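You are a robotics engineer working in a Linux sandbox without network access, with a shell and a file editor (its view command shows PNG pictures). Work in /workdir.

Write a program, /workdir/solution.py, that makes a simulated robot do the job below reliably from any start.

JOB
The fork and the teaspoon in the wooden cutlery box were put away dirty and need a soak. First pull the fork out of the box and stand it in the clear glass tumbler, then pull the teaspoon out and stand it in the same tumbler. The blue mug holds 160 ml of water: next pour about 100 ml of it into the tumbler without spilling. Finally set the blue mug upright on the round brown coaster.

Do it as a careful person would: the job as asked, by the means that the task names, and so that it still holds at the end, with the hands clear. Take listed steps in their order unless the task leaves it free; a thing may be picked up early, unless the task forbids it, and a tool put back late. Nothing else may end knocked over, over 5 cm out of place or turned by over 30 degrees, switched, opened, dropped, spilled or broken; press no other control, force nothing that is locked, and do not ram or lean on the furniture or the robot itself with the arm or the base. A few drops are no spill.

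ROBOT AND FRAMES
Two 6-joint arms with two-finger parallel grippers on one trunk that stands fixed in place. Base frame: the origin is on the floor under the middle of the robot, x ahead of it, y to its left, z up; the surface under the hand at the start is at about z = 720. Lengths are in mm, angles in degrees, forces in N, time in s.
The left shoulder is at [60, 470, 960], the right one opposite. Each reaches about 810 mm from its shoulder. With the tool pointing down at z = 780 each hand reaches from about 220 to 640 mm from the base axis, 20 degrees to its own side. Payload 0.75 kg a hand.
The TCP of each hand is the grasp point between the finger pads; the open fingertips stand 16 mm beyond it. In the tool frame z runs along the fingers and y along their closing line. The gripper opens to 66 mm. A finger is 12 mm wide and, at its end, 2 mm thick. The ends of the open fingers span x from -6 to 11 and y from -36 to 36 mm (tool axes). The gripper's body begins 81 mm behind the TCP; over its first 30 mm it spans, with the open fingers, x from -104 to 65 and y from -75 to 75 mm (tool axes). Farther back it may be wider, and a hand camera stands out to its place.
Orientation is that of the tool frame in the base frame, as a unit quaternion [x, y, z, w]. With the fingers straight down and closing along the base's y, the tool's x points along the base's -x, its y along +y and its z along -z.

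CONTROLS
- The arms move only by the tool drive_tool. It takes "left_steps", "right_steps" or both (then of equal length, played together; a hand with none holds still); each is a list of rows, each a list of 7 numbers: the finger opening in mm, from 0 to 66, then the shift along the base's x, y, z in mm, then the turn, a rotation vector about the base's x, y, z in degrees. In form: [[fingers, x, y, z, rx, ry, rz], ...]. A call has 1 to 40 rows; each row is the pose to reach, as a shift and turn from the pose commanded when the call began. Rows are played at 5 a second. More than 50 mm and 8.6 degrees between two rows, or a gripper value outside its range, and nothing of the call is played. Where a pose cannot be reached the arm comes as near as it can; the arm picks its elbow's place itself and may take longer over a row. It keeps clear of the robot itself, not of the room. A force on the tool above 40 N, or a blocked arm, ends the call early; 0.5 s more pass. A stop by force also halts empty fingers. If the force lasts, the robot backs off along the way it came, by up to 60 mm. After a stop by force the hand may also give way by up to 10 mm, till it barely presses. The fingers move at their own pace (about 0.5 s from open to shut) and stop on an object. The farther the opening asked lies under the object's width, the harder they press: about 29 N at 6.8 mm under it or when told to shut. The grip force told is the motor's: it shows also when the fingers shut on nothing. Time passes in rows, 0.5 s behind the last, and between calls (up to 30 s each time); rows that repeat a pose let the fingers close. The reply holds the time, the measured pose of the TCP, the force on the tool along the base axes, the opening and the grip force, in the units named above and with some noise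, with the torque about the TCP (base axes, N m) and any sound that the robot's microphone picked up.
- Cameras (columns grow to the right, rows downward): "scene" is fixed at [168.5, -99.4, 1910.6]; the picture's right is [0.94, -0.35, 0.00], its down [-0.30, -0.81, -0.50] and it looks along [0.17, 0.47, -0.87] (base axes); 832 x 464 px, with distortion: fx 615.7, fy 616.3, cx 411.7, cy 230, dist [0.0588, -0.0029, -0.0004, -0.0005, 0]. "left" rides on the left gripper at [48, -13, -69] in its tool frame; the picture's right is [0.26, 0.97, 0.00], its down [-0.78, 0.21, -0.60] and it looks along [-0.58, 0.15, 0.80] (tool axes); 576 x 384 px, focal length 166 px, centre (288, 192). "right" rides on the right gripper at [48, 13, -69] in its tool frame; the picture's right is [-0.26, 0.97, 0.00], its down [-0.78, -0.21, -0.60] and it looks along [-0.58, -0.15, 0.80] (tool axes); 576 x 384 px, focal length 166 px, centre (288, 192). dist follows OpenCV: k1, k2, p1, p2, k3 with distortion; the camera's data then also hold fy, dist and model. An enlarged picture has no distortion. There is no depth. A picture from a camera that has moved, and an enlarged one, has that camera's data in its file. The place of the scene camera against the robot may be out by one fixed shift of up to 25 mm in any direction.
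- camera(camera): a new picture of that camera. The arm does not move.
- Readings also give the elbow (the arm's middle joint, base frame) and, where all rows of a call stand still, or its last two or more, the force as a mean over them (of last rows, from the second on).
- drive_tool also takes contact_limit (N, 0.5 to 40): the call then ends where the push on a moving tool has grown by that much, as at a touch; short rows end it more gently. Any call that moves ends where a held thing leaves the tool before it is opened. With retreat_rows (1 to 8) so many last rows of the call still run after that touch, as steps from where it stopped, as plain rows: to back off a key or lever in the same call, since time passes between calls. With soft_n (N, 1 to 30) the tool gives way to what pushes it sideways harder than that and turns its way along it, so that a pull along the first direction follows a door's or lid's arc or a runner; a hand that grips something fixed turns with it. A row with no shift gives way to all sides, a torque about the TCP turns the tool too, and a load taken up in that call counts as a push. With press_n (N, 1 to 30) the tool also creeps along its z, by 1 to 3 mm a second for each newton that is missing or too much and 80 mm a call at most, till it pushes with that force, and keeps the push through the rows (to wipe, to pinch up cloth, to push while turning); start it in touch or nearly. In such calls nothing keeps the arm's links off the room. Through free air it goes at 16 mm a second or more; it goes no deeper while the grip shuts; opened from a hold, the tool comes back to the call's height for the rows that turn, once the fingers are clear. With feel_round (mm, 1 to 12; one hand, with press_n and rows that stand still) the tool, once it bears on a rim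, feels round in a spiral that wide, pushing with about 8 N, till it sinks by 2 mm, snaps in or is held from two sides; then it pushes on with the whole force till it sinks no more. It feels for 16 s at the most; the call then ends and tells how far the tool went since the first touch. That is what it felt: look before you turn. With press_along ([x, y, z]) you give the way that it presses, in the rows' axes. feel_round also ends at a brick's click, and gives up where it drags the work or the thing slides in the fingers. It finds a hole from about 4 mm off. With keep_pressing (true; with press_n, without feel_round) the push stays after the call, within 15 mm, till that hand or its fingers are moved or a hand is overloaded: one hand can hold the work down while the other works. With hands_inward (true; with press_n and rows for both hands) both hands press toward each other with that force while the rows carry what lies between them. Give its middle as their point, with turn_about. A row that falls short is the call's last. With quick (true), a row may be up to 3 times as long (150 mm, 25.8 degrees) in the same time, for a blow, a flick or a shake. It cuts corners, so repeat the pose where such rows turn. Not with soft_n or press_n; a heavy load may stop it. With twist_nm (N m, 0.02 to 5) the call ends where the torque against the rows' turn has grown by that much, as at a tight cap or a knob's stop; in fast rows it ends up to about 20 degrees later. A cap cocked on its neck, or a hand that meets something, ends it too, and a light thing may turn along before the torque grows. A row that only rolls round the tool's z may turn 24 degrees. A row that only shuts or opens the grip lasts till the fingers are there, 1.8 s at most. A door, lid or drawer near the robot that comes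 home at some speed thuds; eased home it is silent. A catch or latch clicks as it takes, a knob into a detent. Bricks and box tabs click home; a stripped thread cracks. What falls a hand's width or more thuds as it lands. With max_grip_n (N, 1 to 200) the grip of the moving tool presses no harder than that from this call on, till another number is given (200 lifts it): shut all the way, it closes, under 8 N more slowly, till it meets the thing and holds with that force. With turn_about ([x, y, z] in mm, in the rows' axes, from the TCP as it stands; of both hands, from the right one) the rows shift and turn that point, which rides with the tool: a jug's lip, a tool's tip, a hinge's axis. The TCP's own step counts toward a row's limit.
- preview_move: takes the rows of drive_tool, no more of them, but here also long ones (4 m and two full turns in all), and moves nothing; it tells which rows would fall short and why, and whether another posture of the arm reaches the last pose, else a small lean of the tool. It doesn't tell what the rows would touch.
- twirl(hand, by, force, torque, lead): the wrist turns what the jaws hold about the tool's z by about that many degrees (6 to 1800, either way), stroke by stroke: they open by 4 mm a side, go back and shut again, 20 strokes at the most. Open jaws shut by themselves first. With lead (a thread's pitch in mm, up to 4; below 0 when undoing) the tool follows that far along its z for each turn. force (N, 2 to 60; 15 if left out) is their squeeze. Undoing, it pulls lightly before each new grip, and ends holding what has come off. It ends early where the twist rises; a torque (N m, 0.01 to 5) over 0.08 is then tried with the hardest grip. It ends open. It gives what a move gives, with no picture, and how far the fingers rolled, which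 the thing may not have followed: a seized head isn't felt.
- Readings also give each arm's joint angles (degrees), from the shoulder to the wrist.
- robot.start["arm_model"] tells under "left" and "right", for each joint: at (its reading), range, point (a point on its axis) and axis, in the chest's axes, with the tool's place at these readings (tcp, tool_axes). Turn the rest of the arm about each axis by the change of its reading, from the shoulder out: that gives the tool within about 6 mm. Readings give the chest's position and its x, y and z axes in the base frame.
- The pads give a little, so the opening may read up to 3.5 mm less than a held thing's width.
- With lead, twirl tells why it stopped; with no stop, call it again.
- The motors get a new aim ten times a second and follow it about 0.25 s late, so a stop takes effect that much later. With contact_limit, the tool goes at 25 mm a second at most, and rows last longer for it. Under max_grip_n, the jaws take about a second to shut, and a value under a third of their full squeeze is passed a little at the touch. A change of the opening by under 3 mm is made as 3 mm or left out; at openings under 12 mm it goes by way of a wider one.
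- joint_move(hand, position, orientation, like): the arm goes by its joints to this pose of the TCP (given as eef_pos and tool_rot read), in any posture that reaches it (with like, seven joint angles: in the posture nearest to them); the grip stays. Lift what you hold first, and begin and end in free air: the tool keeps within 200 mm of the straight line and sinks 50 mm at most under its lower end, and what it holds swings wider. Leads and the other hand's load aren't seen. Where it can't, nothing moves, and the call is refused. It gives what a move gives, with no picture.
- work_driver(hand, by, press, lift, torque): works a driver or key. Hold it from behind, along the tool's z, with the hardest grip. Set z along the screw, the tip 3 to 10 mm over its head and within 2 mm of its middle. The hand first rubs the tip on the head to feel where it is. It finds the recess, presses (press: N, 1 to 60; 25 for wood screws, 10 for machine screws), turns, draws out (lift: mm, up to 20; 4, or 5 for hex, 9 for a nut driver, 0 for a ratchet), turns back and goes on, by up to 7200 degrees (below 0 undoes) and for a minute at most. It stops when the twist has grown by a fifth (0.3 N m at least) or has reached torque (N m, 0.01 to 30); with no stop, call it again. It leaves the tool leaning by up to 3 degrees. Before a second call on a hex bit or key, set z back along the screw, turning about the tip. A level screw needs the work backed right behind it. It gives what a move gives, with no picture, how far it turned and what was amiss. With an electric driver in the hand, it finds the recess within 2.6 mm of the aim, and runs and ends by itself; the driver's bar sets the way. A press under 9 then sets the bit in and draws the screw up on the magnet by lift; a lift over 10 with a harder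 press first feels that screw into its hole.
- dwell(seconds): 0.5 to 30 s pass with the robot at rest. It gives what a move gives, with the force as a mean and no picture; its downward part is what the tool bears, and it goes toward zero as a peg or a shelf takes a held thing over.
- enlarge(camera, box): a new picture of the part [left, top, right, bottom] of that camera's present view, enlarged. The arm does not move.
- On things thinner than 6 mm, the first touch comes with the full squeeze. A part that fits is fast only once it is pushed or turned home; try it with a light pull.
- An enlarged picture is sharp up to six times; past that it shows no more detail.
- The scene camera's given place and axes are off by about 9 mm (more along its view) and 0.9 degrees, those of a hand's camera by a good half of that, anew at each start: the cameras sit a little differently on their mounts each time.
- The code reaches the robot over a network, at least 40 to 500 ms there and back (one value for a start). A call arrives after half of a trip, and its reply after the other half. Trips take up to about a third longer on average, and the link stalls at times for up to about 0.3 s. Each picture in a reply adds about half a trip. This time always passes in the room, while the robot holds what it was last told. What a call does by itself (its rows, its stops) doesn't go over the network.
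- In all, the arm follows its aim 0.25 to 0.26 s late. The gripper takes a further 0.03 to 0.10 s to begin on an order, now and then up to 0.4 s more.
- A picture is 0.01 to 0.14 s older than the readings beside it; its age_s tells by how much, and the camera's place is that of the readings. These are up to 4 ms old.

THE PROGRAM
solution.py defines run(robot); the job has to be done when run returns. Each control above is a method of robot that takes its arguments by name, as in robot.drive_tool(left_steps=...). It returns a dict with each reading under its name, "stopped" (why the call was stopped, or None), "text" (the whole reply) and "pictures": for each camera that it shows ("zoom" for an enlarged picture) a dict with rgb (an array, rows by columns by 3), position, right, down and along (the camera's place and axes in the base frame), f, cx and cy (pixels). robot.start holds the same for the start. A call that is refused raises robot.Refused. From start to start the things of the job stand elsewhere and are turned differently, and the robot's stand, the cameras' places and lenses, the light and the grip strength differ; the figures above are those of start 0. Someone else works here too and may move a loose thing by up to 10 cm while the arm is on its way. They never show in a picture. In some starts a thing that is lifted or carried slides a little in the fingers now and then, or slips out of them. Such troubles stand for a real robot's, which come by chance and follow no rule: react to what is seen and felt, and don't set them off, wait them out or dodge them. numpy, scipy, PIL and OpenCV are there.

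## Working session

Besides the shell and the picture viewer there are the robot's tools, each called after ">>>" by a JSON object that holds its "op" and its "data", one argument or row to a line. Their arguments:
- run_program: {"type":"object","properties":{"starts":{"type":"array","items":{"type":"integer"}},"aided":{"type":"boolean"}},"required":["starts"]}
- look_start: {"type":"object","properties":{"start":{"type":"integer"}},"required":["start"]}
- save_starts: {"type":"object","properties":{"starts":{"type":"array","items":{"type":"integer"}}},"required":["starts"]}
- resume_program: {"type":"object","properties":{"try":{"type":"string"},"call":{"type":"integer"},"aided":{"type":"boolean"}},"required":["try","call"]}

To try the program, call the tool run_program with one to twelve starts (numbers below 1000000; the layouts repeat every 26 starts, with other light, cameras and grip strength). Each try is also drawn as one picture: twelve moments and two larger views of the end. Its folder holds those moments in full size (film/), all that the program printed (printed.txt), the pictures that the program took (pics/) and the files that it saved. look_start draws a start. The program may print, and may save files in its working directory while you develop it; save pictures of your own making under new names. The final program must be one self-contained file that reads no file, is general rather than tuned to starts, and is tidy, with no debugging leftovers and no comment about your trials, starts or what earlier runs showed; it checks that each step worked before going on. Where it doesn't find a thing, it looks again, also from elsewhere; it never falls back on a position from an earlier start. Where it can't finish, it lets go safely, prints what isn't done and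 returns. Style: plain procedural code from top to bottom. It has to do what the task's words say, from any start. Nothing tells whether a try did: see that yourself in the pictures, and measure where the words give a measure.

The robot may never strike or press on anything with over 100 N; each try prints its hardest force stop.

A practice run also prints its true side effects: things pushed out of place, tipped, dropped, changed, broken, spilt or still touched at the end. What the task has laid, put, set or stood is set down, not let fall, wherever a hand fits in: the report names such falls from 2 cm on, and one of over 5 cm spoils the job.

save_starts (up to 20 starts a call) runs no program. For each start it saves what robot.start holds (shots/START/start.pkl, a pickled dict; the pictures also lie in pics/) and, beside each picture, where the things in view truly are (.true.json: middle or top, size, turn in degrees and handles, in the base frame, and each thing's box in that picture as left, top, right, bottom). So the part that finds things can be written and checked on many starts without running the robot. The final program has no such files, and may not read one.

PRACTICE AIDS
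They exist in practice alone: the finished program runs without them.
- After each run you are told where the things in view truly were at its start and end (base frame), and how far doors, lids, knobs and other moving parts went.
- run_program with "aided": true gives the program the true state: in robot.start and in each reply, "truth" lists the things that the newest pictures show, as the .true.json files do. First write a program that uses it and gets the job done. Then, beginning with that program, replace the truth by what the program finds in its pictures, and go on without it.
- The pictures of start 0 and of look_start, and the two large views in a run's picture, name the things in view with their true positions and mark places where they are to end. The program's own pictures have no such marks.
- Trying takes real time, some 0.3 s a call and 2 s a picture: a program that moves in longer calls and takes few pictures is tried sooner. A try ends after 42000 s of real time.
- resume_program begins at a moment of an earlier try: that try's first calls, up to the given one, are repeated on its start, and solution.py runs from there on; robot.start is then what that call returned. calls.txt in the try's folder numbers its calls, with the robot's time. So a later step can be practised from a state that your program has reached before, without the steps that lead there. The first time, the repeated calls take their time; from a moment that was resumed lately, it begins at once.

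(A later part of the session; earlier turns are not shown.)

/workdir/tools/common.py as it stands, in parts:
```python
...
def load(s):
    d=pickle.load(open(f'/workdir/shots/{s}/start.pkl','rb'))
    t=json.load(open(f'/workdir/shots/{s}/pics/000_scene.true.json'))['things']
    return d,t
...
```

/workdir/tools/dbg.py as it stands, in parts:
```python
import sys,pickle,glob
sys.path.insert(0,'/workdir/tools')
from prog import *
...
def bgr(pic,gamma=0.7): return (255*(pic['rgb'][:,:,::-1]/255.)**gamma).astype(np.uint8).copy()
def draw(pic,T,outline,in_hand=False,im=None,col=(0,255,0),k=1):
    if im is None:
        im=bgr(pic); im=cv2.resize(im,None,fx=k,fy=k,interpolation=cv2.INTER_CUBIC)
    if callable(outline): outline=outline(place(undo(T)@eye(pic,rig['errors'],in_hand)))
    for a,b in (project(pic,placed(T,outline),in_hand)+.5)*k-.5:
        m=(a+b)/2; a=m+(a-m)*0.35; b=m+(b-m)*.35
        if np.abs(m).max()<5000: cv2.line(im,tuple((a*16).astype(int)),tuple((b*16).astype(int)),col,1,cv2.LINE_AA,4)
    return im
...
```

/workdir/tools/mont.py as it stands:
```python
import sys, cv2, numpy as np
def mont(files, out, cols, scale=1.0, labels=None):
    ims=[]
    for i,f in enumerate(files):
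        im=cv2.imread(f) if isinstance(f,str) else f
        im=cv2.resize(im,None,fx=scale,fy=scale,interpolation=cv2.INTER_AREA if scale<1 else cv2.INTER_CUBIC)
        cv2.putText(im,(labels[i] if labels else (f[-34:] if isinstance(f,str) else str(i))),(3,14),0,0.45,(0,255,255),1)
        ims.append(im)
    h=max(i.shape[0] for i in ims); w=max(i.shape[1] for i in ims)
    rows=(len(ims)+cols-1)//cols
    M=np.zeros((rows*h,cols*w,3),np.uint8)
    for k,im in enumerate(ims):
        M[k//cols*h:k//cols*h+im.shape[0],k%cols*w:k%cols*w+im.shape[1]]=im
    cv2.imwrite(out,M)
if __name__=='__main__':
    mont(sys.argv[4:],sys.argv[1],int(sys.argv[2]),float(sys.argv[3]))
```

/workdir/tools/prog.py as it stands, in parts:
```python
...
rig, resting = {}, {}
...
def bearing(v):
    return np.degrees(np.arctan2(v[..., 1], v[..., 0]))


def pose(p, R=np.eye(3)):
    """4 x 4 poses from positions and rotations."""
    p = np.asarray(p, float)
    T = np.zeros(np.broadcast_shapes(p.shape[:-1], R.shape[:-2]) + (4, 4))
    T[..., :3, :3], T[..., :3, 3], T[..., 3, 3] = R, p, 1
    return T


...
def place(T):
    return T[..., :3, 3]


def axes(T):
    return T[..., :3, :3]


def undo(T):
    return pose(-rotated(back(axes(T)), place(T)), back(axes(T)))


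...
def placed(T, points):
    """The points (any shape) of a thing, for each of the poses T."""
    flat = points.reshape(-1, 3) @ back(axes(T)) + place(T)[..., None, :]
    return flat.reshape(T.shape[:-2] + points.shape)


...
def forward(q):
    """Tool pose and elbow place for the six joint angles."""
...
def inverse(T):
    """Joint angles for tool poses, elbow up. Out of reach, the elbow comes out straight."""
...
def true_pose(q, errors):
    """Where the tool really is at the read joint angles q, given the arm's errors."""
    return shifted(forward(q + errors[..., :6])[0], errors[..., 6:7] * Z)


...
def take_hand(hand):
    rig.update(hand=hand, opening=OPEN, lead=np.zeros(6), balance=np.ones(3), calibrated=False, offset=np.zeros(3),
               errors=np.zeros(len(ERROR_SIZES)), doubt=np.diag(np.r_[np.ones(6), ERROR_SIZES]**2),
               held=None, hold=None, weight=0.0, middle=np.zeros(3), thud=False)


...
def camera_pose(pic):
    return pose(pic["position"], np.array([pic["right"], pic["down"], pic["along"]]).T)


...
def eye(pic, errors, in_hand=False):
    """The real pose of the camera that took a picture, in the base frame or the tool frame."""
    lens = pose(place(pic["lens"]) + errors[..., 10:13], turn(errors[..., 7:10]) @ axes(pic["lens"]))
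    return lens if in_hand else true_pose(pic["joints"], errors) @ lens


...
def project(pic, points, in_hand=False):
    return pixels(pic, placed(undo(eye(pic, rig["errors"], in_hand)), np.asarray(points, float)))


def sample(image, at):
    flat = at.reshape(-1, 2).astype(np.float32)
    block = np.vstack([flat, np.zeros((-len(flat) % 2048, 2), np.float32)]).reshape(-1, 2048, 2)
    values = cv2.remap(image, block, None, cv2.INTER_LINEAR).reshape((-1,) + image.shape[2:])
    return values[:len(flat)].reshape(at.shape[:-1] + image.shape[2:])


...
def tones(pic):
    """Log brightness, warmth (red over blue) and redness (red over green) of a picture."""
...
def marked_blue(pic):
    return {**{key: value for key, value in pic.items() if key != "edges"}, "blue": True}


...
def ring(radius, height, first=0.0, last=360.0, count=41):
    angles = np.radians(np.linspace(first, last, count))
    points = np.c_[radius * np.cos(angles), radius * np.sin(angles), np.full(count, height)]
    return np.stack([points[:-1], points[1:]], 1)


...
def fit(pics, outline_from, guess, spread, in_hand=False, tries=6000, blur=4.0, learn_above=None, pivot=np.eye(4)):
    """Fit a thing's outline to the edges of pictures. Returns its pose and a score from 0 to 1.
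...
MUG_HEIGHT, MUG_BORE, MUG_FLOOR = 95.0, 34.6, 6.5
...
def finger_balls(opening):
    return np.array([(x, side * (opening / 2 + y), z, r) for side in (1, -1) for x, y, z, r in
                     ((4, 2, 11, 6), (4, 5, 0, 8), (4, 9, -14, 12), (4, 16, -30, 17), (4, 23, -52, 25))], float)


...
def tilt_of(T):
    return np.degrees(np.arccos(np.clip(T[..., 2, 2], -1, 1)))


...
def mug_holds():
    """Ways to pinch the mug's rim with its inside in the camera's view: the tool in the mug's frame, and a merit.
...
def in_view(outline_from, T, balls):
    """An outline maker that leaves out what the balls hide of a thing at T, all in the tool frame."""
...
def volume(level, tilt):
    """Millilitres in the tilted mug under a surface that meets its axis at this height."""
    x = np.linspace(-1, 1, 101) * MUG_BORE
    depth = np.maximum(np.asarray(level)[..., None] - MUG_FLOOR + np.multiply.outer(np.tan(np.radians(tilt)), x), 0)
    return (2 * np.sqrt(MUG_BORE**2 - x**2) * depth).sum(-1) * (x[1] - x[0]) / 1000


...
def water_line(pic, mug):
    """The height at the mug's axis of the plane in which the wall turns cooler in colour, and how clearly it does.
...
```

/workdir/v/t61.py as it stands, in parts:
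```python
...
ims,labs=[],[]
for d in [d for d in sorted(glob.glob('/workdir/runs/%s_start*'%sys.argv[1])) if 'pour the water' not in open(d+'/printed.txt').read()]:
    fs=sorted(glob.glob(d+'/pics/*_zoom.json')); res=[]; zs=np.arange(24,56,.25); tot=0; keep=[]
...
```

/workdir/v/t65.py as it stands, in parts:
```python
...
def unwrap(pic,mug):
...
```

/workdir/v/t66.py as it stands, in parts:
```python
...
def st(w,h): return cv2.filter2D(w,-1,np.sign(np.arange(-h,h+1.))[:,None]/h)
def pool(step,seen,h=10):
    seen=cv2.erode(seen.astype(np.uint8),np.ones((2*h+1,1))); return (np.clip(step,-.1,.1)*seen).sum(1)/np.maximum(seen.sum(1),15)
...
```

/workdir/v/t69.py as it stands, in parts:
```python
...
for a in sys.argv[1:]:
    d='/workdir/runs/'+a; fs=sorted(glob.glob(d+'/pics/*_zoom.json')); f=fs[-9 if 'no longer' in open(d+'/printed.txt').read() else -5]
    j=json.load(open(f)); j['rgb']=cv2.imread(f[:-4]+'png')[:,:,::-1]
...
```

View /workdir/v/a.png

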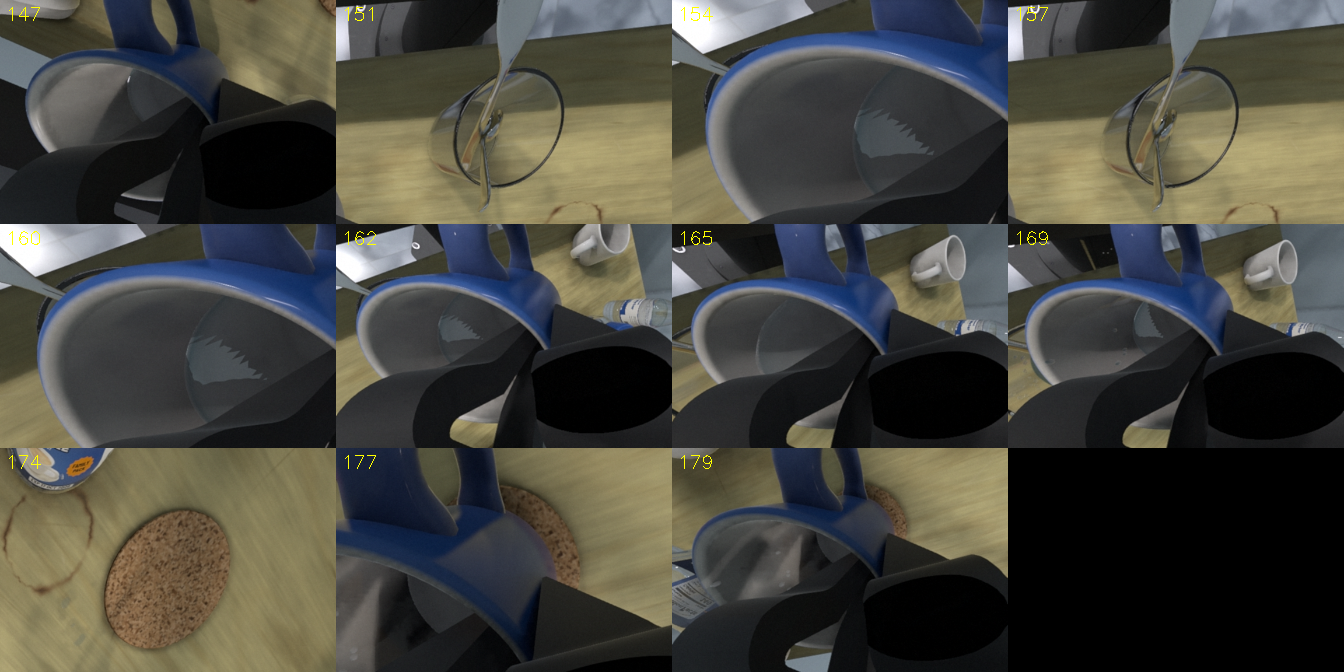

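```bash
cd /workdir && cat > v/t70.py <<'E'
import sys,json; sys.path.insert(0,'/workdir/v')
from t66 import *
d='/workdir/runs/057_start172/pics/'; take_hand('right')
lens=pickle.load(open(glob.glob('/workdir/runs/054_start132/85_*.pkl')[0],'rb'))['lens']
def P(f,bal):
    j=json.load(open(f)); j['rgb']=cv2.imread(f[:-4]+'png')[:,:,::-1]; q=inverse(camera_pose(j)@undo(lens))
    return dict(j,joints=q,balance=bal,lens=lens)
w=P(sorted(glob.glob(d+'*_right.json'))[1],np.ones(3)); c=np.roll(w['rgb'],110,1)[-25:,:220].mean((0,1))/[1,1.04,1.08]; bal=c.mean()/c
rig.update(lens=lens,opening=66); print('fingers',fit([w],finger_outline,np.eye(4),[.3,.3,.3,.1,.1,.1],True,learn_above=.5)[1])
def peaks(p,m):
    _,w,seen,_=unwrap(p,m); wall=ring(MUG_BORE,0,count=121)[:,0]; up=m[2,:3]
    t=sample(tones(p),project(p,placed(m,wall+(lv[:,None]-wall@up/up[2])[...,None]*Z))); out=[]
    for k in(0,.2):
        c=pool(st(t[...,1]-k*t[...,0],10),seen); i=[i for i in np.argsort(-c) if c[i]==c[max(0,i-14):i+15].max()][:2]
        out.append('k%.1f '%k+' '.join('%.0fml/%.3f'%(volume(lv[j],tilt_of(m)),c[j]) for j in i))
    return out
ims=[]; rig['opening']=0
for n in(198,203):
    p=P(d+'%d_zoom.json'%n,bal)
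    T,sc=max([fit([marked_blue(p)],in_view(mug_outline,undo(a),finger_balls(0)*[1,1,1,.7]),undo(a),[4,4,8,4,4,3],True,tries=30000,blur=5.,pivot=pose(95*Z)) for a in mug_holds()[0][:6]],key=lambda b:b[1])
    m=true_pose(p['joints'],rig['errors'])@T; print(n,'fit %.2f tilt %.0f'%(sc,tilt_of(m)),peaks(p,m))
rig['opening']=66
p=P(sorted(glob.glob(d+'*_zoom.json'))[-9],bal); C=camera_pose(p); ray=axes(C)@[(288-p['cx'])/p['f'],(192-p['cy'])/p['f'],1]
T,s=fit([marked_blue(p)],mug_outline,pose(place(C)+ray*(778-C[2,3])/ray[2]-50*Z),[7,7,10,3,3,.01],tries=30000,pivot=pose(70*Z)); print('end fit %.2f'%s,peaks(p,T))
im=bgr(p); a=cv2.resize(im,None,fx=3,fy=3,interpolation=cv2.INTER_CUBIC); a=np.clip((a.astype(float)-70)*2.6,0,255).astype(np.uint8)
b=draw(p,T,ring(MUG_BORE,11.2,count=41),col=(0,0,255),im=a.copy(),k=3); b=draw(p,T,ring(MUG_BORE,22,count=41),im=b,k=3)
cv2.imwrite('/workdir/v/a.png',np.hstack([a[380:900,600:1180],b[380:900,600:1180]]))
E
python3 v/t70.py
```

```text
fingers 0.8886997
198 fit 0.53 tilt 42 ['k0.0 165ml/0.039 56ml/0.004', 'k0.2 168ml/0.053 255ml/0.001']
203 fit 0.48 tilt 42 ['k0.0 54ml/0.063 95ml/0.010', 'k0.2 54ml/0.074 94ml/0.003']
end fit 0.75 ['k0.0 17ml/0.046 113ml/0.005', 'k0.2 18ml/0.052 275ml/0.000']
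```

View /workdir/v/a.png

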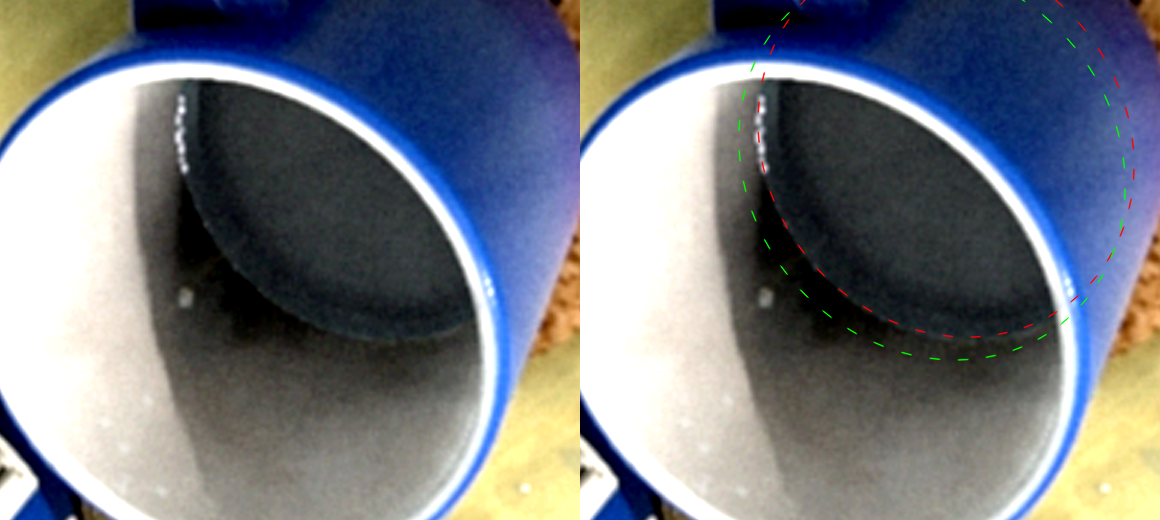

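```bash
cd /workdir && cat > v/t71.py <<'E'
"t71.py RUN: water depth over the mug's floor edge in the last mug picture; swings"
import sys,json; sys.path.insert(0,'/workdir/tools')
from dbg import *
take_hand('right'); rig['opening']=66; tiles=[]
lens=pickle.load(open(glob.glob('/workdir/runs/054_start132/85_*.pkl')[0],'rb'))['lens']
for d in sorted(sum([glob.glob('/workdir/runs/%s*'%a) for a in sys.argv[1:]],[])):
    pr=open(d+'/printed.txt').read()
    if 'pour the water' in pr: continue
    f=sorted(glob.glob(d+'/pics/*_zoom.json'))
    for k in(-5,-9):
        j=json.load(open(f[k])); j['rgb']=cv2.imread(f[k][:-4]+'png')[:,:,::-1]
        q=inverse(camera_pose(j)@undo(lens)); p=dict(j,joints=q,balance=np.ones(3),lens=undo(forward(q)[0])@camera_pose(j)); rig['lens']=p['lens']
        C=camera_pose(j); ray=axes(C)@[(288-j['cx'])/j['f'],(192-j['cy'])/j['f'],1]
        T,s=fit([marked_blue(p)],mug_outline,pose(place(C)+ray*(778-C[2,3])/ray[2]-50*Z),[7,7,10,3,3,.01],tries=30000,pivot=pose(70*Z))
        if s>.5: break
    lv,c=water_line(p,T); v=place(undo(T)@C); zs=np.arange(lv+12,lv-28,-.25)
    pts=ring(MUG_BORE,0,bearing(-v)-40,bearing(-v)+40,101)[:,0]+zs[:,None,None]*Z
    t=sample(tones(p),project(p,placed(T,pts)))[...,0]; g=np.gradient(cv2.GaussianBlur(t.mean(1)[:,None],(0,0),4)[:,0]); g[zs>lv-4]=-1
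    print(d[-3:],'level %.1f depth to floor edge %.1f'%(lv,lv-zs[g.argmax()]),pr.strip()[-32:])
    im=cv2.cvtColor(np.clip(128+500*(t-np.median(t[50:])),0,255).astype(np.uint8),cv2.COLOR_GRAY2BGR); im[:,-2:]=255; tiles.append(cv2.putText(im,d[-3:],(3,14),0,.5,(0,255,255)))
cv2.imwrite('/workdir/v/a.png',np.hstack(tiles))
E
python3 v/t71.py 057_start 055_start156 055_start180
```

```text
156 level 12.5 depth to floor edge 4.0 100. Not done: check the result.
180 level 13.2 depth to floor edge 17.2 100. Not done: check the result.
165 level 18.2 depth to floor edge 4.0  done: about 100 ml were poured.
166 level 15.5 depth to floor edge 24.8  done: about 106 ml were poured.
167 level 20.2 depth to floor edge 4.0  done: about 105 ml were poured.
168 level 19.0 depth to floor edge 19.8 s done: about 97 ml were poured.
172 level 11.2 depth to floor edge 19.8 ler. Not done: check the result.
174 level 20.8 depth to floor edge 21.2 s done: about 99 ml were poured.
175 level 18.5 depth to floor edge 23.5 s done: about 96 ml were poured.
176 level 18.8 depth to floor edge 20.2  done: about 109 ml were poured.
177 level 21.0 depth to floor edge 22.5 s done: about 99 ml were poured.
182 level 18.0 depth to floor edge 21.8  done: about 101 ml were poured.
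206 level 20.0 depth to floor edge 24.0  done: about 104 ml were poured.
```

View /workdir/v/a.png

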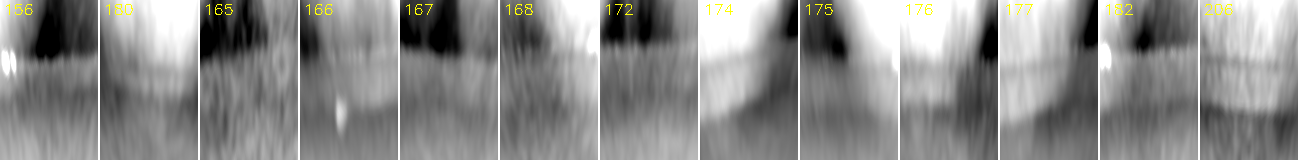

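```bash
cd /workdir; cmp solution.py tools/final_057.py && echo same
```

```text
same
```

>>> {"op": "run_program", "data": {
  "starts": [178,181,183,184,185,186,187,188,189,190,196,199]
}}

```text
start 178: the program ran to its end; ended at 366 s after 196 calls; force stops 0; side effects: none; picture: runs/058_start178/film.png
truly, at the start (base frame, mm): fork middle [608.0, -229.0, 804.0], turned 90.0 degrees; tumbler middle [323.0, -204.0, 766.0], turned 55.0 degrees; teaspoon middle [655.0, -243.0, 784.0], turned -91.0 degrees; mug middle [281.0, 18.0, 767.0], turned -78.0 degrees; coaster middle [489.0, -239.0, 723.0], turned 152.0 degrees; kettle lid middle [378.0, -416.0, 935.0], turned to -0.0 degrees (shut 0.0, open 82.0); lid middle [462.0, 67.0, 873.0], turned -80.0 degrees; coffee jar middle [462.0, 67.0, 801.0], turned -80.0 degrees; lid middle [491.0, 207.0, 930.0], turned -90.0 degrees; mug middle [311.0, 178.0, 767.0], turned -90.0 degrees; kettle middle [355.0, -429.0, 835.0], turned -150.0 degrees; water bottle middle [491.0, 207.0, 826.0], turned -90.0 degrees; sugar bowl lid middle [607.0, 27.0, 796.0], turned -70.0 degrees; sugar bowl middle [607.0, 27.0, 752.0], turned -70.0 degrees; lid middle [616.0, 187.0, 827.0], turned -85.0 degrees; kettle base middle [381.0, -414.0, 730.0], turned -90.0 degrees
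truly, at the end (base frame, mm): fork middle [308.0, -229.0, 809.0], turned -110.0 degrees; tumbler middle [323.0, -204.0, 766.0], turned 55.0 degrees; teaspoon middle [321.0, -190.0, 788.0], turned -70.0 degrees; mug middle [501.0, -248.0, 773.0], turned -43.0 degrees; coaster middle [489.0, -239.0, 723.0], turned 152.0 degrees; kettle lid middle [378.0, -416.0, 935.0], turned to -0.0 degrees (shut 0.0, open 82.0); kettle middle [355.0, -429.0, 835.0], turned -150.0 degrees; lid middle [491.0, 207.0, 930.0], turned -90.0 degrees; kettle base middle [381.0, -414.0, 730.0], turned -90.0 degrees
truly, parts that move: kettle lid turns from 0 (shut) to 82 (open) degrees: -0 at the start, -0 to -0 on the way, -0 at the end; kettle switch turns from 0 (shut) to 14 (open) degrees: -0 at the start, -0 to -0 on the way, -0 at the end
The job is done: about 93 ml were poured.

start 181: the program ran to its end; ended at 482 s after 223 calls; force stops 0; side effects: none; picture: runs/058_start181/film.png
truly, at the start (base frame, mm): fork middle [571.0, -155.0, 804.0], turned 93.0 degrees; tumbler middle [432.0, -152.0, 766.0], turned 2.0 degrees; teaspoon middle [619.0, -166.0, 784.0], turned -89.0 degrees; mug middle [314.0, -74.0, 767.0], turned 105.0 degrees; coaster middle [430.0, -45.0, 723.0], turned -87.0 degrees; lid middle [411.0, 134.0, 873.0], turned -77.0 degrees; coffee jar middle [411.0, 134.0, 801.0], turned -77.0 degrees; kettle lid middle [352.0, -396.0, 935.0], turned to -0.0 degrees (shut 0.0, open 82.0); water bottle middle [435.0, 275.0, 826.0], turned -87.0 degrees; sugar bowl lid middle [558.0, 101.0, 796.0], turned -67.0 degrees; mug middle [256.0, 239.0, 767.0], turned -87.0 degrees; lid middle [560.0, 262.0, 827.0], turned -82.0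 degrees; sugar bowl middle [558.0, 101.0, 752.0], turned -67.0 degrees; tea tin middle [560.0, 262.0, 776.0], turned -82.0 degrees; kettle middle [329.0, -409.0, 835.0], turned -147.0 degrees; cutlery box middle [595.0, -177.0, 767.0], turned -87.0 degrees
truly, at the end (base frame, mm): fork middle [412.0, -174.0, 809.0], turned -142.0 degrees; tumbler middle [432.0, -152.0, 766.0], turned 2.0 degrees; teaspoon middle [447.0, -148.0, 789.0], turned 166.0 degrees; mug middle [433.0, -28.0, 773.0], turned 84.0 degrees; coaster middle [430.0, -45.0, 723.0], turned -87.0 degrees; kettle lid middle [352.0, -396.0, 935.0], turned to -0.0 degrees (shut 0.0, open 82.0); kettle middle [329.0, -409.0, 835.0], turned -147.0 degrees; water bottle middle [435.0, 275.0, 826.0], turned -87.0 degrees; kettle base middle [355.0, -393.0, 730.0], turned -87.0 degrees; mug middle [256.0, 239.0, 767.0], turned -87.0 degrees; lid middle [411.0, 134.0, 873.0], turned -77.0 degrees
truly, parts that move: kettle lid turns from 0 (shut) to 82 (open) degrees: -0 at the start, -0 to -0 on the way, -0 at the end; kettle switch turns from 0 (shut) to 14 (open) degrees: -0 at the start, -0 to -0 on the way, -0 at the end
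Trying again: the teaspoon does not stand in the tumbler.
The job is done: about 98 ml were poured.

start 183: the program ran to its end; ended at 527 s after 245 calls; force stops 0; side effects: none; picture: runs/058_start183/film.png
truly, at the start (base frame, mm): fork middle [577.0, -63.0, 804.0], turned 90.0 degrees; tumbler middle [265.0, -172.0, 766.0], turned 53.0 degrees; teaspoon middle [624.0, -77.0, 784.0], turned -92.0 degrees; mug middle [295.0, 115.0, 767.0], turned -154.0 degrees; coaster middle [451.0, -13.0, 723.0], turned -137.0 degrees; lid middle [432.0, 234.0, 873.0], turned -80.0 degrees; kettle lid middle [346.0, -415.0, 935.0], turned to -0.0 degrees (shut 0.0, open 82.0); coffee jar middle [432.0, 234.0, 801.0], turned -80.0 degrees; lid middle [462.0, 374.0, 930.0], turned -90.0 degrees; sugar bowl lid middle [577.0, 193.0, 796.0], turned -70.0 degrees; water bottle middle [462.0, 374.0, 826.0], turned -90.0 degrees; mug middle [282.0, 346.0, 767.0], turned -90.0 degrees; sugar bowl middle [577.0, 193.0, 752.0], turned -70.0 degrees; kettle middle [322.0, -428.0, 835.0], turned -150.0 degrees; lid middle [587.0, 353.0, 827.0], turned -85.0 degrees; cutlery box middle [600.0, -87.0, 767.0], turned -90.0 degrees
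truly, at the end (base frame, mm): fork middle [237.0, -185.0, 809.0], turned -145.0 degrees; tumbler middle [265.0, -172.0, 766.0], turned 53.0 degrees; teaspoon middle [267.0, -159.0, 787.0], turned -85.0 degrees; mug middle [461.0, -2.0, 773.0], turned 41.0 degrees; coaster middle [451.0, -14.0, 723.0], turned -137.0 degrees; kettle lid middle [346.0, -415.0, 935.0], turned to -0.0 degrees (shut 0.0, open 82.0); lid middle [462.0, 374.0, 930.0], turned -90.0 degrees; kettle middle [322.0, -428.0, 835.0], turned -150.0 degrees; lid middle [432.0, 234.0, 873.0], turned -80.0 degrees; water bottle middle [462.0, 374.0, 826.0], turned -90.0 degrees; mug middle [282.0, 346.0, 767.0], turned -90.0 degrees; kettle base middle [348.0, -413.0, 730.0], turned -90.0 degrees; lid middle [587.0, 353.0, 827.0], turned -85.0 degrees; coffee jar middle [432.0, 234.0, 801.0], turned -80.0 degrees
truly, parts that move: kettle lid turns from 0 (shut) to 82 (open) degrees: -0 at the start, -0 to -0 on the way, -0 at the end; kettle switch turns from 0 (shut) to 14 (open) degrees: -0 at the start, -0 to -0 on the way, -0 at the end
The job is done: about 108 ml were poured.

start 184: the program ran to its end; ended at 365 s after 192 calls; force stops 0; side effects: none; picture: runs/058_start184/film.png
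truly, at the start (base frame, mm): fork middle [588.0, -307.0, 804.0], turned 85.0 degrees; tumbler middle [276.0, -310.0, 766.0], turned 177.0 degrees; teaspoon middle [634.0, -325.0, 784.0], turned -97.0 degrees; mug middle [330.0, -91.0, 767.0], turned -180.0 degrees; coaster middle [459.0, -224.0, 723.0], turned -176.0 degrees; lid middle [470.0, 2.0, 873.0], turned -85.0 degrees; kettle lid middle [339.0, -493.0, 935.0], turned to -0.0 degrees (shut 0.0, open 82.0); lid middle [513.0, 138.0, 930.0], turned -95.0 degrees; coffee jar middle [470.0, 2.0, 801.0], turned -85.0 degrees; mug middle [331.0, 127.0, 767.0], turned -95.0 degrees; water bottle middle [513.0, 138.0, 826.0], turned -95.0 degrees; kettle middle [315.0, -504.0, 835.0], turned -155.0 degrees; sugar bowl lid middle [611.0, -52.0, 796.0], turned -75.0 degrees; kettle switch middle [245.0, -536.0, 757.0], turned to -0.0 degrees (shut 0.0, open 14.0); lid middle [636.0, 107.0, 827.0], turned -90.0 degrees; kettle base middle [342.0, -491.0, 730.0], turned -95.0 degrees
truly, at the end (base frame, mm): fork middle [255.0, -331.0, 809.0], turned -125.0 degrees; tumbler middle [276.0, -309.0, 766.0], turned 177.0 degrees; teaspoon middle [270.0, -299.0, 787.0], turned -58.0 degrees; mug middle [478.0, -226.0, 773.0], turned -19.0 degrees; coaster middle [459.0, -224.0, 723.0], turned -176.0 degrees; kettle lid middle [339.0, -493.0, 935.0], turned to -0.0 degrees (shut 0.0, open 82.0); kettle middle [315.0, -504.0, 835.0], turned -155.0 degrees; kettle switch middle [245.0, -536.0, 757.0], turned to -0.0 degrees (shut 0.0, open 14.0); kettle base middle [342.0, -491.0, 730.0], turned -95.0 degrees; lid middle [513.0, 138.0, 930.0], turned -95.0 degrees
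truly, parts that move: kettle lid turns from 0 (shut) to 82 (open) degrees: -0 at the start, -0 to -0 on the way, -0 at the end; kettle switch turns from 0 (shut) to 14 (open) degrees: -0 at the start, -0 to -0 on the way, -0 at the end
The job is done: about 101 ml were poured.

start 185: the program ran to its end; ended at 503 s after 259 calls; force stops 0; side effects: none; picture: runs/058_start185/film.png
truly, at the start (base frame, mm): fork middle [623.0, -145.0, 804.0], turned 89.0 degrees; tumbler middle [276.0, -128.0, 766.0], turned 14.0 degrees; teaspoon middle [670.0, -159.0, 784.0], turned -92.0 degrees; mug middle [351.0, 89.0, 767.0], turned -93.0 degrees; coaster middle [416.0, -97.0, 723.0], turned -16.0 degrees; kettle lid middle [390.0, -316.0, 935.0], turned to -0.0 degrees (shut 0.0, open 82.0); lid middle [481.0, 154.0, 873.0], turned -81.0 degrees; kettle middle [366.0, -329.0, 835.0], turned -151.0 degrees; coffee jar middle [481.0, 154.0, 801.0], turned -81.0 degrees; lid middle [513.0, 293.0, 930.0], turned -91.0 degrees; kettle switch middle [300.0, -366.0, 757.0], turned to -0.0 degrees (shut 0.0, open 14.0); mug middle [333.0, 268.0, 767.0], turned -91.0 degrees; kettle base middle [392.0, -314.0, 730.0], turned -91.0 degrees; water bottle middle [513.0, 293.0, 826.0], turned -91.0 degrees; sugar bowl lid middle [625.0, 112.0, 796.0], turned -71.0 degrees
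truly, at the end (base frame, mm): fork middle [247.0, -121.0, 809.0], turned 154.0 degrees; tumbler middle [276.0, -128.0, 766.0], turned 14.0 degrees; teaspoon middle [285.0, -142.0, 790.0], turned 86.0 degrees; mug middle [435.0, -90.0, 773.0], turned 20.0 degrees; coaster middle [417.0, -97.0, 723.0], turned -16.0 degrees; kettle lid middle [390.0, -316.0, 935.0], turned to -0.0 degrees (shut 0.0, open 82.0); lid middle [513.0, 293.0, 930.0], turned -91.0 degrees; kettle middle [366.0, -329.0, 835.0], turned -151.0 degrees; mug middle [333.0, 268.0, 767.0], turned -91.0 degrees; water bottle middle [513.0, 293.0, 826.0], turned -91.0 degrees; kettle base middle [392.0, -314.0, 730.0], turned -91.0 degrees; lid middle [481.0, 154.0, 873.0], turned -81.0 degrees
truly, parts that move: kettle lid turns from 0 (shut) to 82 (open) degrees: -0 at the start, -0 to -0 on the way, -0 at the end; kettle switch turns from 0 (shut) to 14 (open) degrees: -0 at the start, -0 to -0 on the way, -0 at the end
Stopping, since the teaspoon is no longer seen in the tumbler. Not done: check the result.

start 186: the program ran to its end; ended at 383 s after 196 calls; force stops 0; side effects: none; picture: runs/058_start186/film.png
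truly, at the start (base frame, mm): fork middle [584.0, -274.0, 804.0], turned 86.0 degrees; tumbler middle [260.0, -237.0, 766.0], turned 40.0 degrees; teaspoon middle [630.0, -292.0, 784.0], turned -96.0 degrees; mug middle [258.0, -11.0, 767.0], turned -73.0 degrees; coaster middle [425.0, -271.0, 723.0], turned 150.0 degrees; kettle lid middle [336.0, -489.0, 935.0], turned to -0.0 degrees (shut 0.0, open 82.0); kettle middle [312.0, -500.0, 835.0], turned -155.0 degrees; lid middle [503.0, 170.0, 930.0], turned -95.0 degrees; kettle base middle [339.0, -487.0, 730.0], turned -95.0 degrees; water bottle middle [503.0, 170.0, 826.0], turned -95.0 degrees; mug middle [322.0, 156.0, 767.0], turned -95.0 degrees
truly, at the end (base frame, mm): fork middle [249.0, -266.0, 809.0], turned -120.0 degrees; tumbler middle [260.0, -237.0, 766.0], turned 40.0 degrees; teaspoon middle [257.0, -220.0, 787.0], turned -116.0 degrees; mug middle [440.0, -269.0, 773.0], turned 1.0 degrees; coaster middle [426.0, -271.0, 723.0], turned 150.0 degrees; kettle lid middle [336.0, -489.0, 935.0], turned to -0.0 degrees (shut 0.0, open 82.0); kettle middle [312.0, -500.0, 835.0], turned -155.0 degrees; kettle base middle [339.0, -487.0, 730.0], turned -95.0 degrees; lid middle [503.0, 170.0, 930.0], turned -95.0 degrees
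truly, parts that move: kettle lid turns from 0 (shut) to 82 (open) degrees: -0 at the start, -0 to -0 on the way, -0 at the end; kettle switch turns from 0 (shut) to 14 (open) degrees: -0 at the start, -0 to -0 on the way, -0 at the end
The job is done: about 98 ml were poured.

start 187: the program ran to its end; ended at 477 s after 238 calls; force stops 0; side effects: none; picture: runs/058_start187/film.png
truly, at the start (base frame, mm): fork middle [602.0, -111.0, 804.0], turned 96.0 degrees; tumbler middle [303.0, -107.0, 766.0], turned -179.0 degrees; teaspoon middle [651.0, -120.0, 784.0], turned -86.0 degrees; mug middle [258.0, 127.0, 767.0], turned -164.0 degrees; coaster middle [413.0, -36.0, 723.0], turned 107.0 degrees; lid middle [427.0, 169.0, 873.0], turned -74.0 degrees; kettle lid middle [396.0, -364.0, 935.0], turned to -0.0 degrees (shut 0.0, open 82.0); coffee jar middle [427.0, 169.0, 801.0], turned -74.0 degrees; lid middle [443.0, 311.0, 930.0], turned -84.0 degrees; kettle middle [374.0, -379.0, 835.0], turned -144.0 degrees; sugar bowl lid middle [576.0, 144.0, 796.0], turned -64.0 degrees; water bottle middle [443.0, 311.0, 826.0], turned -84.0 degrees; mug middle [267.0, 265.0, 767.0], turned -84.0 degrees; sugar bowl middle [576.0, 144.0, 752.0], turned -64.0 degrees; kettle switch middle [313.0, -424.0, 757.0], turned to -0.0 degrees (shut 0.0, open 14.0); kettle base middle [399.0, -362.0, 730.0], turned -84.0 degrees
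truly, at the end (base frame, mm): fork middle [282.0, -129.0, 809.0], turned -142.0 degrees; tumbler middle [303.0, -107.0, 766.0], turned -179.0 degrees; teaspoon middle [316.0, -110.0, 788.0], turned 146.0 degrees; mug middle [430.0, -47.0, 773.0], turned -26.0 degrees; coaster middle [413.0, -35.0, 723.0], turned 107.0 degrees; kettle lid middle [396.0, -364.0, 935.0], turned to -0.0 degrees (shut 0.0, open 82.0); lid middle [443.0, 311.0, 930.0], turned -84.0 degrees; kettle middle [374.0, -379.0, 835.0], turned -144.0 degrees; kettle switch middle [313.0, -424.0, 757.0], turned to -0.0 degrees (shut 0.0, open 14.0); water bottle middle [443.0, 311.0, 826.0], turned -84.0 degrees; lid middle [427.0, 169.0, 873.0], turned -74.0 degrees; mug middle [267.0, 265.0, 767.0], turned -84.0 degrees; kettle base middle [399.0, -362.0, 730.0], turned -84.0 degrees; lid middle [570.0, 304.0, 827.0], turned -79.0 degrees
truly, parts that move: kettle lid turns from 0 (shut) to 82 (open) degrees: -0 at the start, -0 to -0 on the way, -0 at the end; kettle switch turns from 0 (shut) to 14 (open) degrees: -0 at the start, -0 to -0 on the way, -0 at the end
The job is done: about 101 ml were poured.

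start 188: the program ran to its end; ended at 400 s after 191 calls; force stops 0; side effects: none; picture: runs/058_start188/film.png
truly, at the start (base frame, mm): fork middle [565.0, -181.0, 804.0], turned 96.0 degrees; tumbler middle [332.0, -228.0, 766.0], turned 113.0 degrees; teaspoon middle [613.0, -190.0, 784.0], turned -86.0 degrees; mug middle [280.0, -48.0, 767.0], turned 100.0 degrees; coaster middle [400.0, -64.0, 723.0], turned 87.0 degrees; lid middle [390.0, 99.0, 873.0], turned -74.0 degrees; kettle lid middle [357.0, -411.0, 935.0], turned to -0.0 degrees (shut 0.0, open 82.0); coffee jar middle [390.0, 99.0, 801.0], turned -74.0 degrees; lid middle [406.0, 241.0, 930.0], turned -84.0 degrees; kettle middle [335.0, -426.0, 835.0], turned -144.0 degrees; mug middle [229.0, 195.0, 767.0], turned -84.0 degrees; sugar bowl lid middle [538.0, 74.0, 796.0], turned -64.0 degrees; water bottle middle [406.0, 241.0, 826.0], turned -84.0 degrees; sugar bowl middle [538.0, 74.0, 752.0], turned -64.0 degrees; kettle base middle [359.0, -409.0, 730.0], turned -84.0 degrees; lid middle [532.0, 234.0, 827.0], turned -79.0 degrees
truly, at the end (base frame, mm): fork middle [302.0, -221.0, 809.0], turned 176.0 degrees; tumbler middle [332.0, -228.0, 766.0], turned 113.0 degrees; teaspoon middle [334.0, -214.0, 787.0], turned -83.0 degrees; mug middle [418.0, -58.0, 773.0], turned 21.0 degrees; coaster middle [399.0, -64.0, 723.0], turned 87.0 degrees; kettle lid middle [357.0, -411.0, 935.0], turned to -0.0 degrees (shut 0.0, open 82.0); lid middle [406.0, 241.0, 930.0], turned -84.0 degrees; kettle middle [335.0, -426.0, 835.0], turned -144.0 degrees; water bottle middle [406.0, 241.0, 826.0], turned -84.0 degrees; kettle base middle [359.0, -409.0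, 730.0], turned -84.0 degrees; lid middle [532.0, 234.0, 827.0], turned -79.0 degrees
truly, parts that move: kettle lid turns from 0 (shut) to 82 (open) degrees: -0 at the start, -0 to -0 on the way, -0 at the end; kettle switch turns from 0 (shut) to 14 (open) degrees: -0 at the start, -0 to -0 on the way, -0 at the end
The job is done: about 102 ml were poured.

start 189: the program ran to its end; ended at 406 s after 205 calls; force stops 0; side effects: none; picture: runs/058_start189/film.png
truly, at the start (base frame, mm): fork middle [609.0, -193.0, 804.0], turned 95.0 degrees; tumbler middle [295.0, -243.0, 766.0], turned 10.0 degrees; teaspoon middle [657.0, -203.0, 784.0], turned -87.0 degrees; mug middle [297.0, 37.0, 767.0], turned 111.0 degrees; coaster middle [485.0, -207.0, 723.0], turned 12.0 degrees; kettle lid middle [398.0, -456.0, 935.0], turned to -0.0 degrees (shut 0.0, open 82.0); lid middle [441.0, 91.0, 873.0], turned -76.0 degrees; coffee jar middle [441.0, 91.0, 801.0], turned -76.0 degrees; kettle middle [376.0, -470.0, 835.0], turned -146.0 degrees; lid middle [460.0, 233.0, 930.0], turned -86.0 degrees; mug middle [283.0, 192.0, 767.0], turned -86.0 degrees; water bottle middle [460.0, 233.0, 826.0], turned -86.0 degrees; kettle base middle [401.0, -453.0, 730.0], turned -86.0 degrees; sugar bowl lid middle [589.0, 63.0, 796.0], turned -66.0 degrees; sugar bowl middle [589.0, 63.0, 752.0], turned -66.0 degrees; lid middle [586.0, 223.0, 827.0], turned -81.0 degrees
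truly, at the end (base frame, mm): fork middle [301.0, -214.0, 808.0], turned 81.0 degrees; tumbler middle [295.0, -243.0, 766.0], turned 10.0 degrees; teaspoon middle [286.0, -225.0, 790.0], turned -105.0 degrees; mug middle [501.0, -216.0, 773.0], turned -40.0 degrees; coaster middle [485.0, -207.0, 723.0], turned 12.0 degrees; kettle lid middle [398.0, -456.0, 935.0], turned to -0.0 degrees (shut 0.0, open 82.0); kettle middle [376.0, -470.0, 835.0], turned -146.0 degrees; lid middle [460.0, 233.0, 930.0], turned -86.0 degrees; kettle base middle [401.0, -453.0, 730.0], turned -86.0 degrees; water bottle middle [460.0, 233.0, 826.0], turned -86.0 degrees
truly, parts that move: kettle lid turns from 0 (shut) to 82 (open) degrees: -0 at the start, -0 to -0 on the way, -0 at the end; kettle switch turns from 0 (shut) to 14 (open) degrees: -0 at the start, -0 to -0 on the way, -0 at the end
Trying again: the teaspoon has swung in the fingers.
The job is done: about 109 ml were poured.

start 190: the program ran to its end; ended at 390 s after 210 calls; force stops 0; side effects: none; picture: runs/058_start190/film.png
truly, at the start (base frame, mm): fork middle [572.0, -134.0, 804.0], turned 85.0 degrees; tumbler middle [451.0, -161.0, 766.0], turned 78.0 degrees; teaspoon middle [617.0, -152.0, 784.0], turned -97.0 degrees; mug middle [276.0, -6.0, 767.0], turned -66.0 degrees; coaster middle [429.0, -10.0, 723.0], turned 136.0 degrees; lid middle [454.0, 174.0, 873.0], turned -85.0 degrees; coffee jar middle [454.0, 174.0, 801.0], turned -85.0 degrees; lid middle [496.0, 311.0, 930.0], turned -95.0 degrees; kettle lid middle [312.0, -453.0, 935.0], turned to -0.0 degrees (shut 0.0, open 82.0); sugar bowl lid middle [594.0, 121.0, 796.0], turned -75.0 degrees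; mug middle [315.0, 300.0, 767.0], turned -95.0 degrees; water bottle middle [496.0, 311.0, 826.0], turned -95.0 degrees; sugar bowl middle [594.0, 121.0, 752.0], turned -75.0 degrees; lid middle [619.0, 280.0, 827.0], turned -90.0 degrees; kettle middle [289.0, -465.0, 835.0], turned -151.0 degrees; cutlery box middle [592.0, -160.0, 767.0], turned -95.0 degrees
truly, at the end (base frame, mm): fork middle [432.0, -185.0, 809.0], turned -139.0 degrees; tumbler middle [451.0, -161.0, 766.0], turned 78.0 degrees; teaspoon middle [462.0, -152.0, 788.0], turned -160.0 degrees; mug middle [442.0, -15.0, 773.0], turned -22.0 degrees; coaster middle [429.0, -10.0, 723.0], turned 136.0 degrees; kettle lid middle [312.0, -453.0, 935.0], turned to -0.0 degrees (shut 0.0, open 82.0); lid middle [496.0, 311.0, 930.0], turned -95.0 degrees; kettle middle [289.0, -465.0, 835.0], turned -151.0 degrees; mug middle [315.0, 300.0, 767.0], turned -95.0 degrees; kettle base middle [314.0, -446.0, 730.0], turned -95.0 degrees; water bottle middle [496.0, 311.0, 826.0], turned -95.0 degrees; lid middle [454.0, 174.0, 873.0], turned -85.0 degrees
truly, parts that move: kettle lid turns from 0 (shut) to 82 (open) degrees: -0 at the start, -0 to -0 on the way, -0 at the end; kettle switch turns from 0 (shut) to 14 (open) degrees: 0 at the start, 0 to 0 on the way, 0 at the end
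The job is done: about 107 ml were poured.

start 196: the program ran to its end; ended at 513 s after 249 calls; force stops 0; side effects: none; picture: runs/058_start196/film.png
truly, at the start (base frame, mm): fork middle [584.0, -160.0, 804.0], turned 92.0 degrees; tumbler middle [326.0, -133.0, 766.0], turned -153.0 degrees; teaspoon middle [631.0, -172.0, 784.0], turned -90.0 degrees; mug middle [243.0, 78.0, 767.0], turned -111.0 degrees; coaster middle [472.0, -159.0, 723.0], turned -55.0 degrees; lid middle [428.0, 132.0, 873.0], turned -78.0 degrees; kettle lid middle [361.0, -400.0, 935.0], turned to -0.0 degrees (shut 0.0, open 82.0); coffee jar middle [428.0, 132.0, 801.0], turned -78.0 degrees; lid middle [453.0, 273.0, 930.0], turned -88.0 degrees; sugar bowl lid middle [574.0, 97.0, 796.0], turned -68.0 degrees; water bottle middle [453.0, 273.0, 826.0], turned -88.0 degrees; kettle middle [338.0, -413.0, 835.0], turned -148.0 degrees; mug middle [274.0, 239.0, 767.0], turned -88.0 degrees; sugar bowl middle [574.0, 97.0, 752.0], turned -68.0 degrees; lid middle [579.0, 257.0, 827.0], turned -83.0 degrees; kettle base middle [364.0, -398.0, 730.0], turned -88.0 degrees
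truly, at the end (base frame, mm): fork middle [307.0, -156.0, 809.0], turned -139.0 degrees; tumbler middle [326.0, -133.0, 766.0], turned -153.0 degrees; teaspoon middle [337.0, -125.0, 788.0], turned -161.0 degrees; mug middle [481.0, -144.0, 773.0], turned 58.0 degrees; coaster middle [472.0, -159.0, 723.0], turned -55.0 degrees; kettle lid middle [361.0, -400.0, 935.0], turned to -0.0 degrees (shut 0.0, open 82.0); lid middle [453.0, 273.0, 930.0], turned -88.0 degrees; kettle middle [338.0, -413.0, 835.0], turned -148.0 degrees; water bottle middle [453.0, 273.0, 826.0], turned -88.0 degrees; kettle base middle [364.0, -398.0, 730.0], turned -88.0 degrees; mug middle [274.0, 239.0, 767.0], turned -88.0 degrees; lid middle [428.0, 132.0, 873.0], turned -78.0 degrees
truly, parts that move: kettle lid turns from 0 (shut) to 82 (open) degrees: -0 at the start, -0 to -0 on the way, -0 at the end; kettle switch turns from 0 (shut) to 14 (open) degrees: -0 at the start, -0 to -0 on the way, -0 at the end
The job is done: about 101 ml were poured.

start 199: the program ran to its end; ended at 362 s after 189 calls; force stops 0; side effects: none; picture: runs/058_start199/film.png
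truly, at the start (base frame, mm): fork middle [587.0, -173.0, 804.0], turned 89.0 degrees; tumbler middle [234.0, -227.0, 766.0], turned 61.0 degrees; teaspoon middle [633.0, -188.0, 784.0], turned -93.0 degrees; mug middle [283.0, 47.0, 767.0], turned -177.0 degrees; coaster middle [459.0, -63.0, 723.0], turned 52.0 degrees; kettle lid middle [350.0, -432.0, 935.0], turned to -0.0 degrees (shut 0.0, open 82.0); lid middle [448.0, 126.0, 873.0], turned -81.0 degrees; kettle middle [326.0, -444.0, 835.0], turned -151.0 degrees; coffee jar middle [448.0, 126.0, 801.0], turned -81.0 degrees; mug middle [301.0, 242.0, 767.0], turned -91.0 degrees; kettle switch middle [259.0, -480.0, 757.0], turned to -0.0 degrees (shut 0.0, open 14.0); kettle base middle [352.0, -430.0, 730.0], turned -91.0 degrees; water bottle middle [481.0, 265.0, 826.0], turned -91.0 degrees; sugar bowl lid middle [592.0, 83.0, 796.0], turned -71.0 degrees
truly, at the end (base frame, mm): fork middle [203.0, -233.0, 811.0], turned -149.0 degrees; tumbler middle [234.0, -227.0, 766.0], turned 61.0 degrees; teaspoon middle [242.0, -214.0, 788.0], turned -117.0 degrees; mug middle [448.0, -51.0, 773.0], turned 123.0 degrees; coaster middle [460.0, -63.0, 723.0], turned 52.0 degrees; kettle lid middle [350.0, -432.0, 935.0], turned to -0.0 degrees (shut 0.0, open 82.0); kettle middle [326.0, -444.0, 835.0], turned -151.0 degrees; kettle switch middle [259.0, -480.0, 757.0], turned to -0.0 degrees (shut 0.0, open 14.0); kettle base middle [352.0, -430.0, 730.0], turned -91.0 degrees; water bottle middle [481.0, 265.0, 826.0], turned -91.0 degrees; mug middle [301.0, 242.0, 767.0], turned -91.0 degrees
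truly, parts that move: kettle lid turns from 0 (shut) to 82 (open) degrees: -0 at the start, -0 to -0 on the way, -0 at the end; kettle switch turns from 0 (shut) to 14 (open) degrees: -0 at the start, -0 to -0 on the way, -0 at the end
The job is done: about 113 ml were poured.
```

```bash
cd /workdir; python3 v/t61.py 058 | sed 's/fit [0-9.]* z [0-9.]* //g'; python3 -c "
import cv2; a=cv2.imread('/workdir/v/a.png'); cv2.imwrite('/workdir/v/b.png',cv2.resize(a,None,fx=.6,fy=.6,interpolation=cv2.INTER_AREA))"
python3 - <<'E'
import glob
d='/workdir/runs/058_start185/'
C=[l.split() for l in open(d+'calls.txt')]; t=[float(c[1]) for c in C]; fs=dict(zip([c[0] for c in C if c[3]=='enlarge'],sorted(glob.glob(d+'pics/*_zoom.png'))))
sw=[i for i in range(150,len(C)-4) if [c[3][:2] for c in C[i-2:i+3]]==['en','dr','dr','dw','en'] and 3.8<t[i]-t[i-1]<4.5 and t[i-1]-t[i-2]<2.6]
ns=[int(fs[C[i+k][0]][-12:-9]) for i in sw for k in(-2,2)]; print('swing calls',[C[i][0] for i in sw],ns)
s=open('/workdir/v/t70.py').read().replace('057_start172','058_start185').replace('(198,203)',' '+repr(ns)); exec(s[:s.index('im=bgr(p)')])
E
cmp solution.py tools/final_057.py && echo same
```

```text
178 ['(0.62) 93 ml', '(0.58) 101 ml'] ne: about 93 ml were poured.
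181 ['(0.61) 98 ml', '(0.69) 105 ml'] ne: about 98 ml were poured.
183 ['(0.41) 95 ml', '(0.58) 95 ml'] e: about 108 ml were poured.
184 ['(0.50) 92 ml', '(0.55) 113 ml'] e: about 101 ml were poured.
185 ['(0.65) 85 ml', '(0.40) 47 ml']  Not done: check the result.
186 ['(0.77) 107 ml', '(0.48) 91 ml'] ne: about 98 ml were poured.
187 ['(0.78) 109 ml', '(0.62) 98 ml'] e: about 101 ml were poured.
188 ['(0.70) 107 ml', '(0.72) 113 ml'] e: about 102 ml were poured.
189 ['(0.67) 105 ml', '(0.63) 100 ml'] e: about 109 ml were poured.
190 ['(0.74) 113 ml', '(0.45) 93 ml'] e: about 107 ml were poured.
196 ['(0.66) 110 ml', '(0.54) 94 ml'] e: about 101 ml were poured.
199 ['(0.58) 106 ml', '(0.60) 112 ml'] e: about 113 ml were poured.
swing calls ['215'] [252, 256]
fingers 0.84449273
252 fit 0.84 tilt 44 ['k0.0 154ml/0.040 215ml/0.003', 'k0.2 158ml/0.040 40ml/0.003']
256 fit 0.86 tilt 43 ['k0.0 65ml/0.070 98ml/0.003', 'k0.2 65ml/0.077 152ml/0.001']
end fit 0.80 ['k0.0 54ml/0.046 179ml/0.006', 'k0.2 54ml/0.043 180ml/0.002']
same
```

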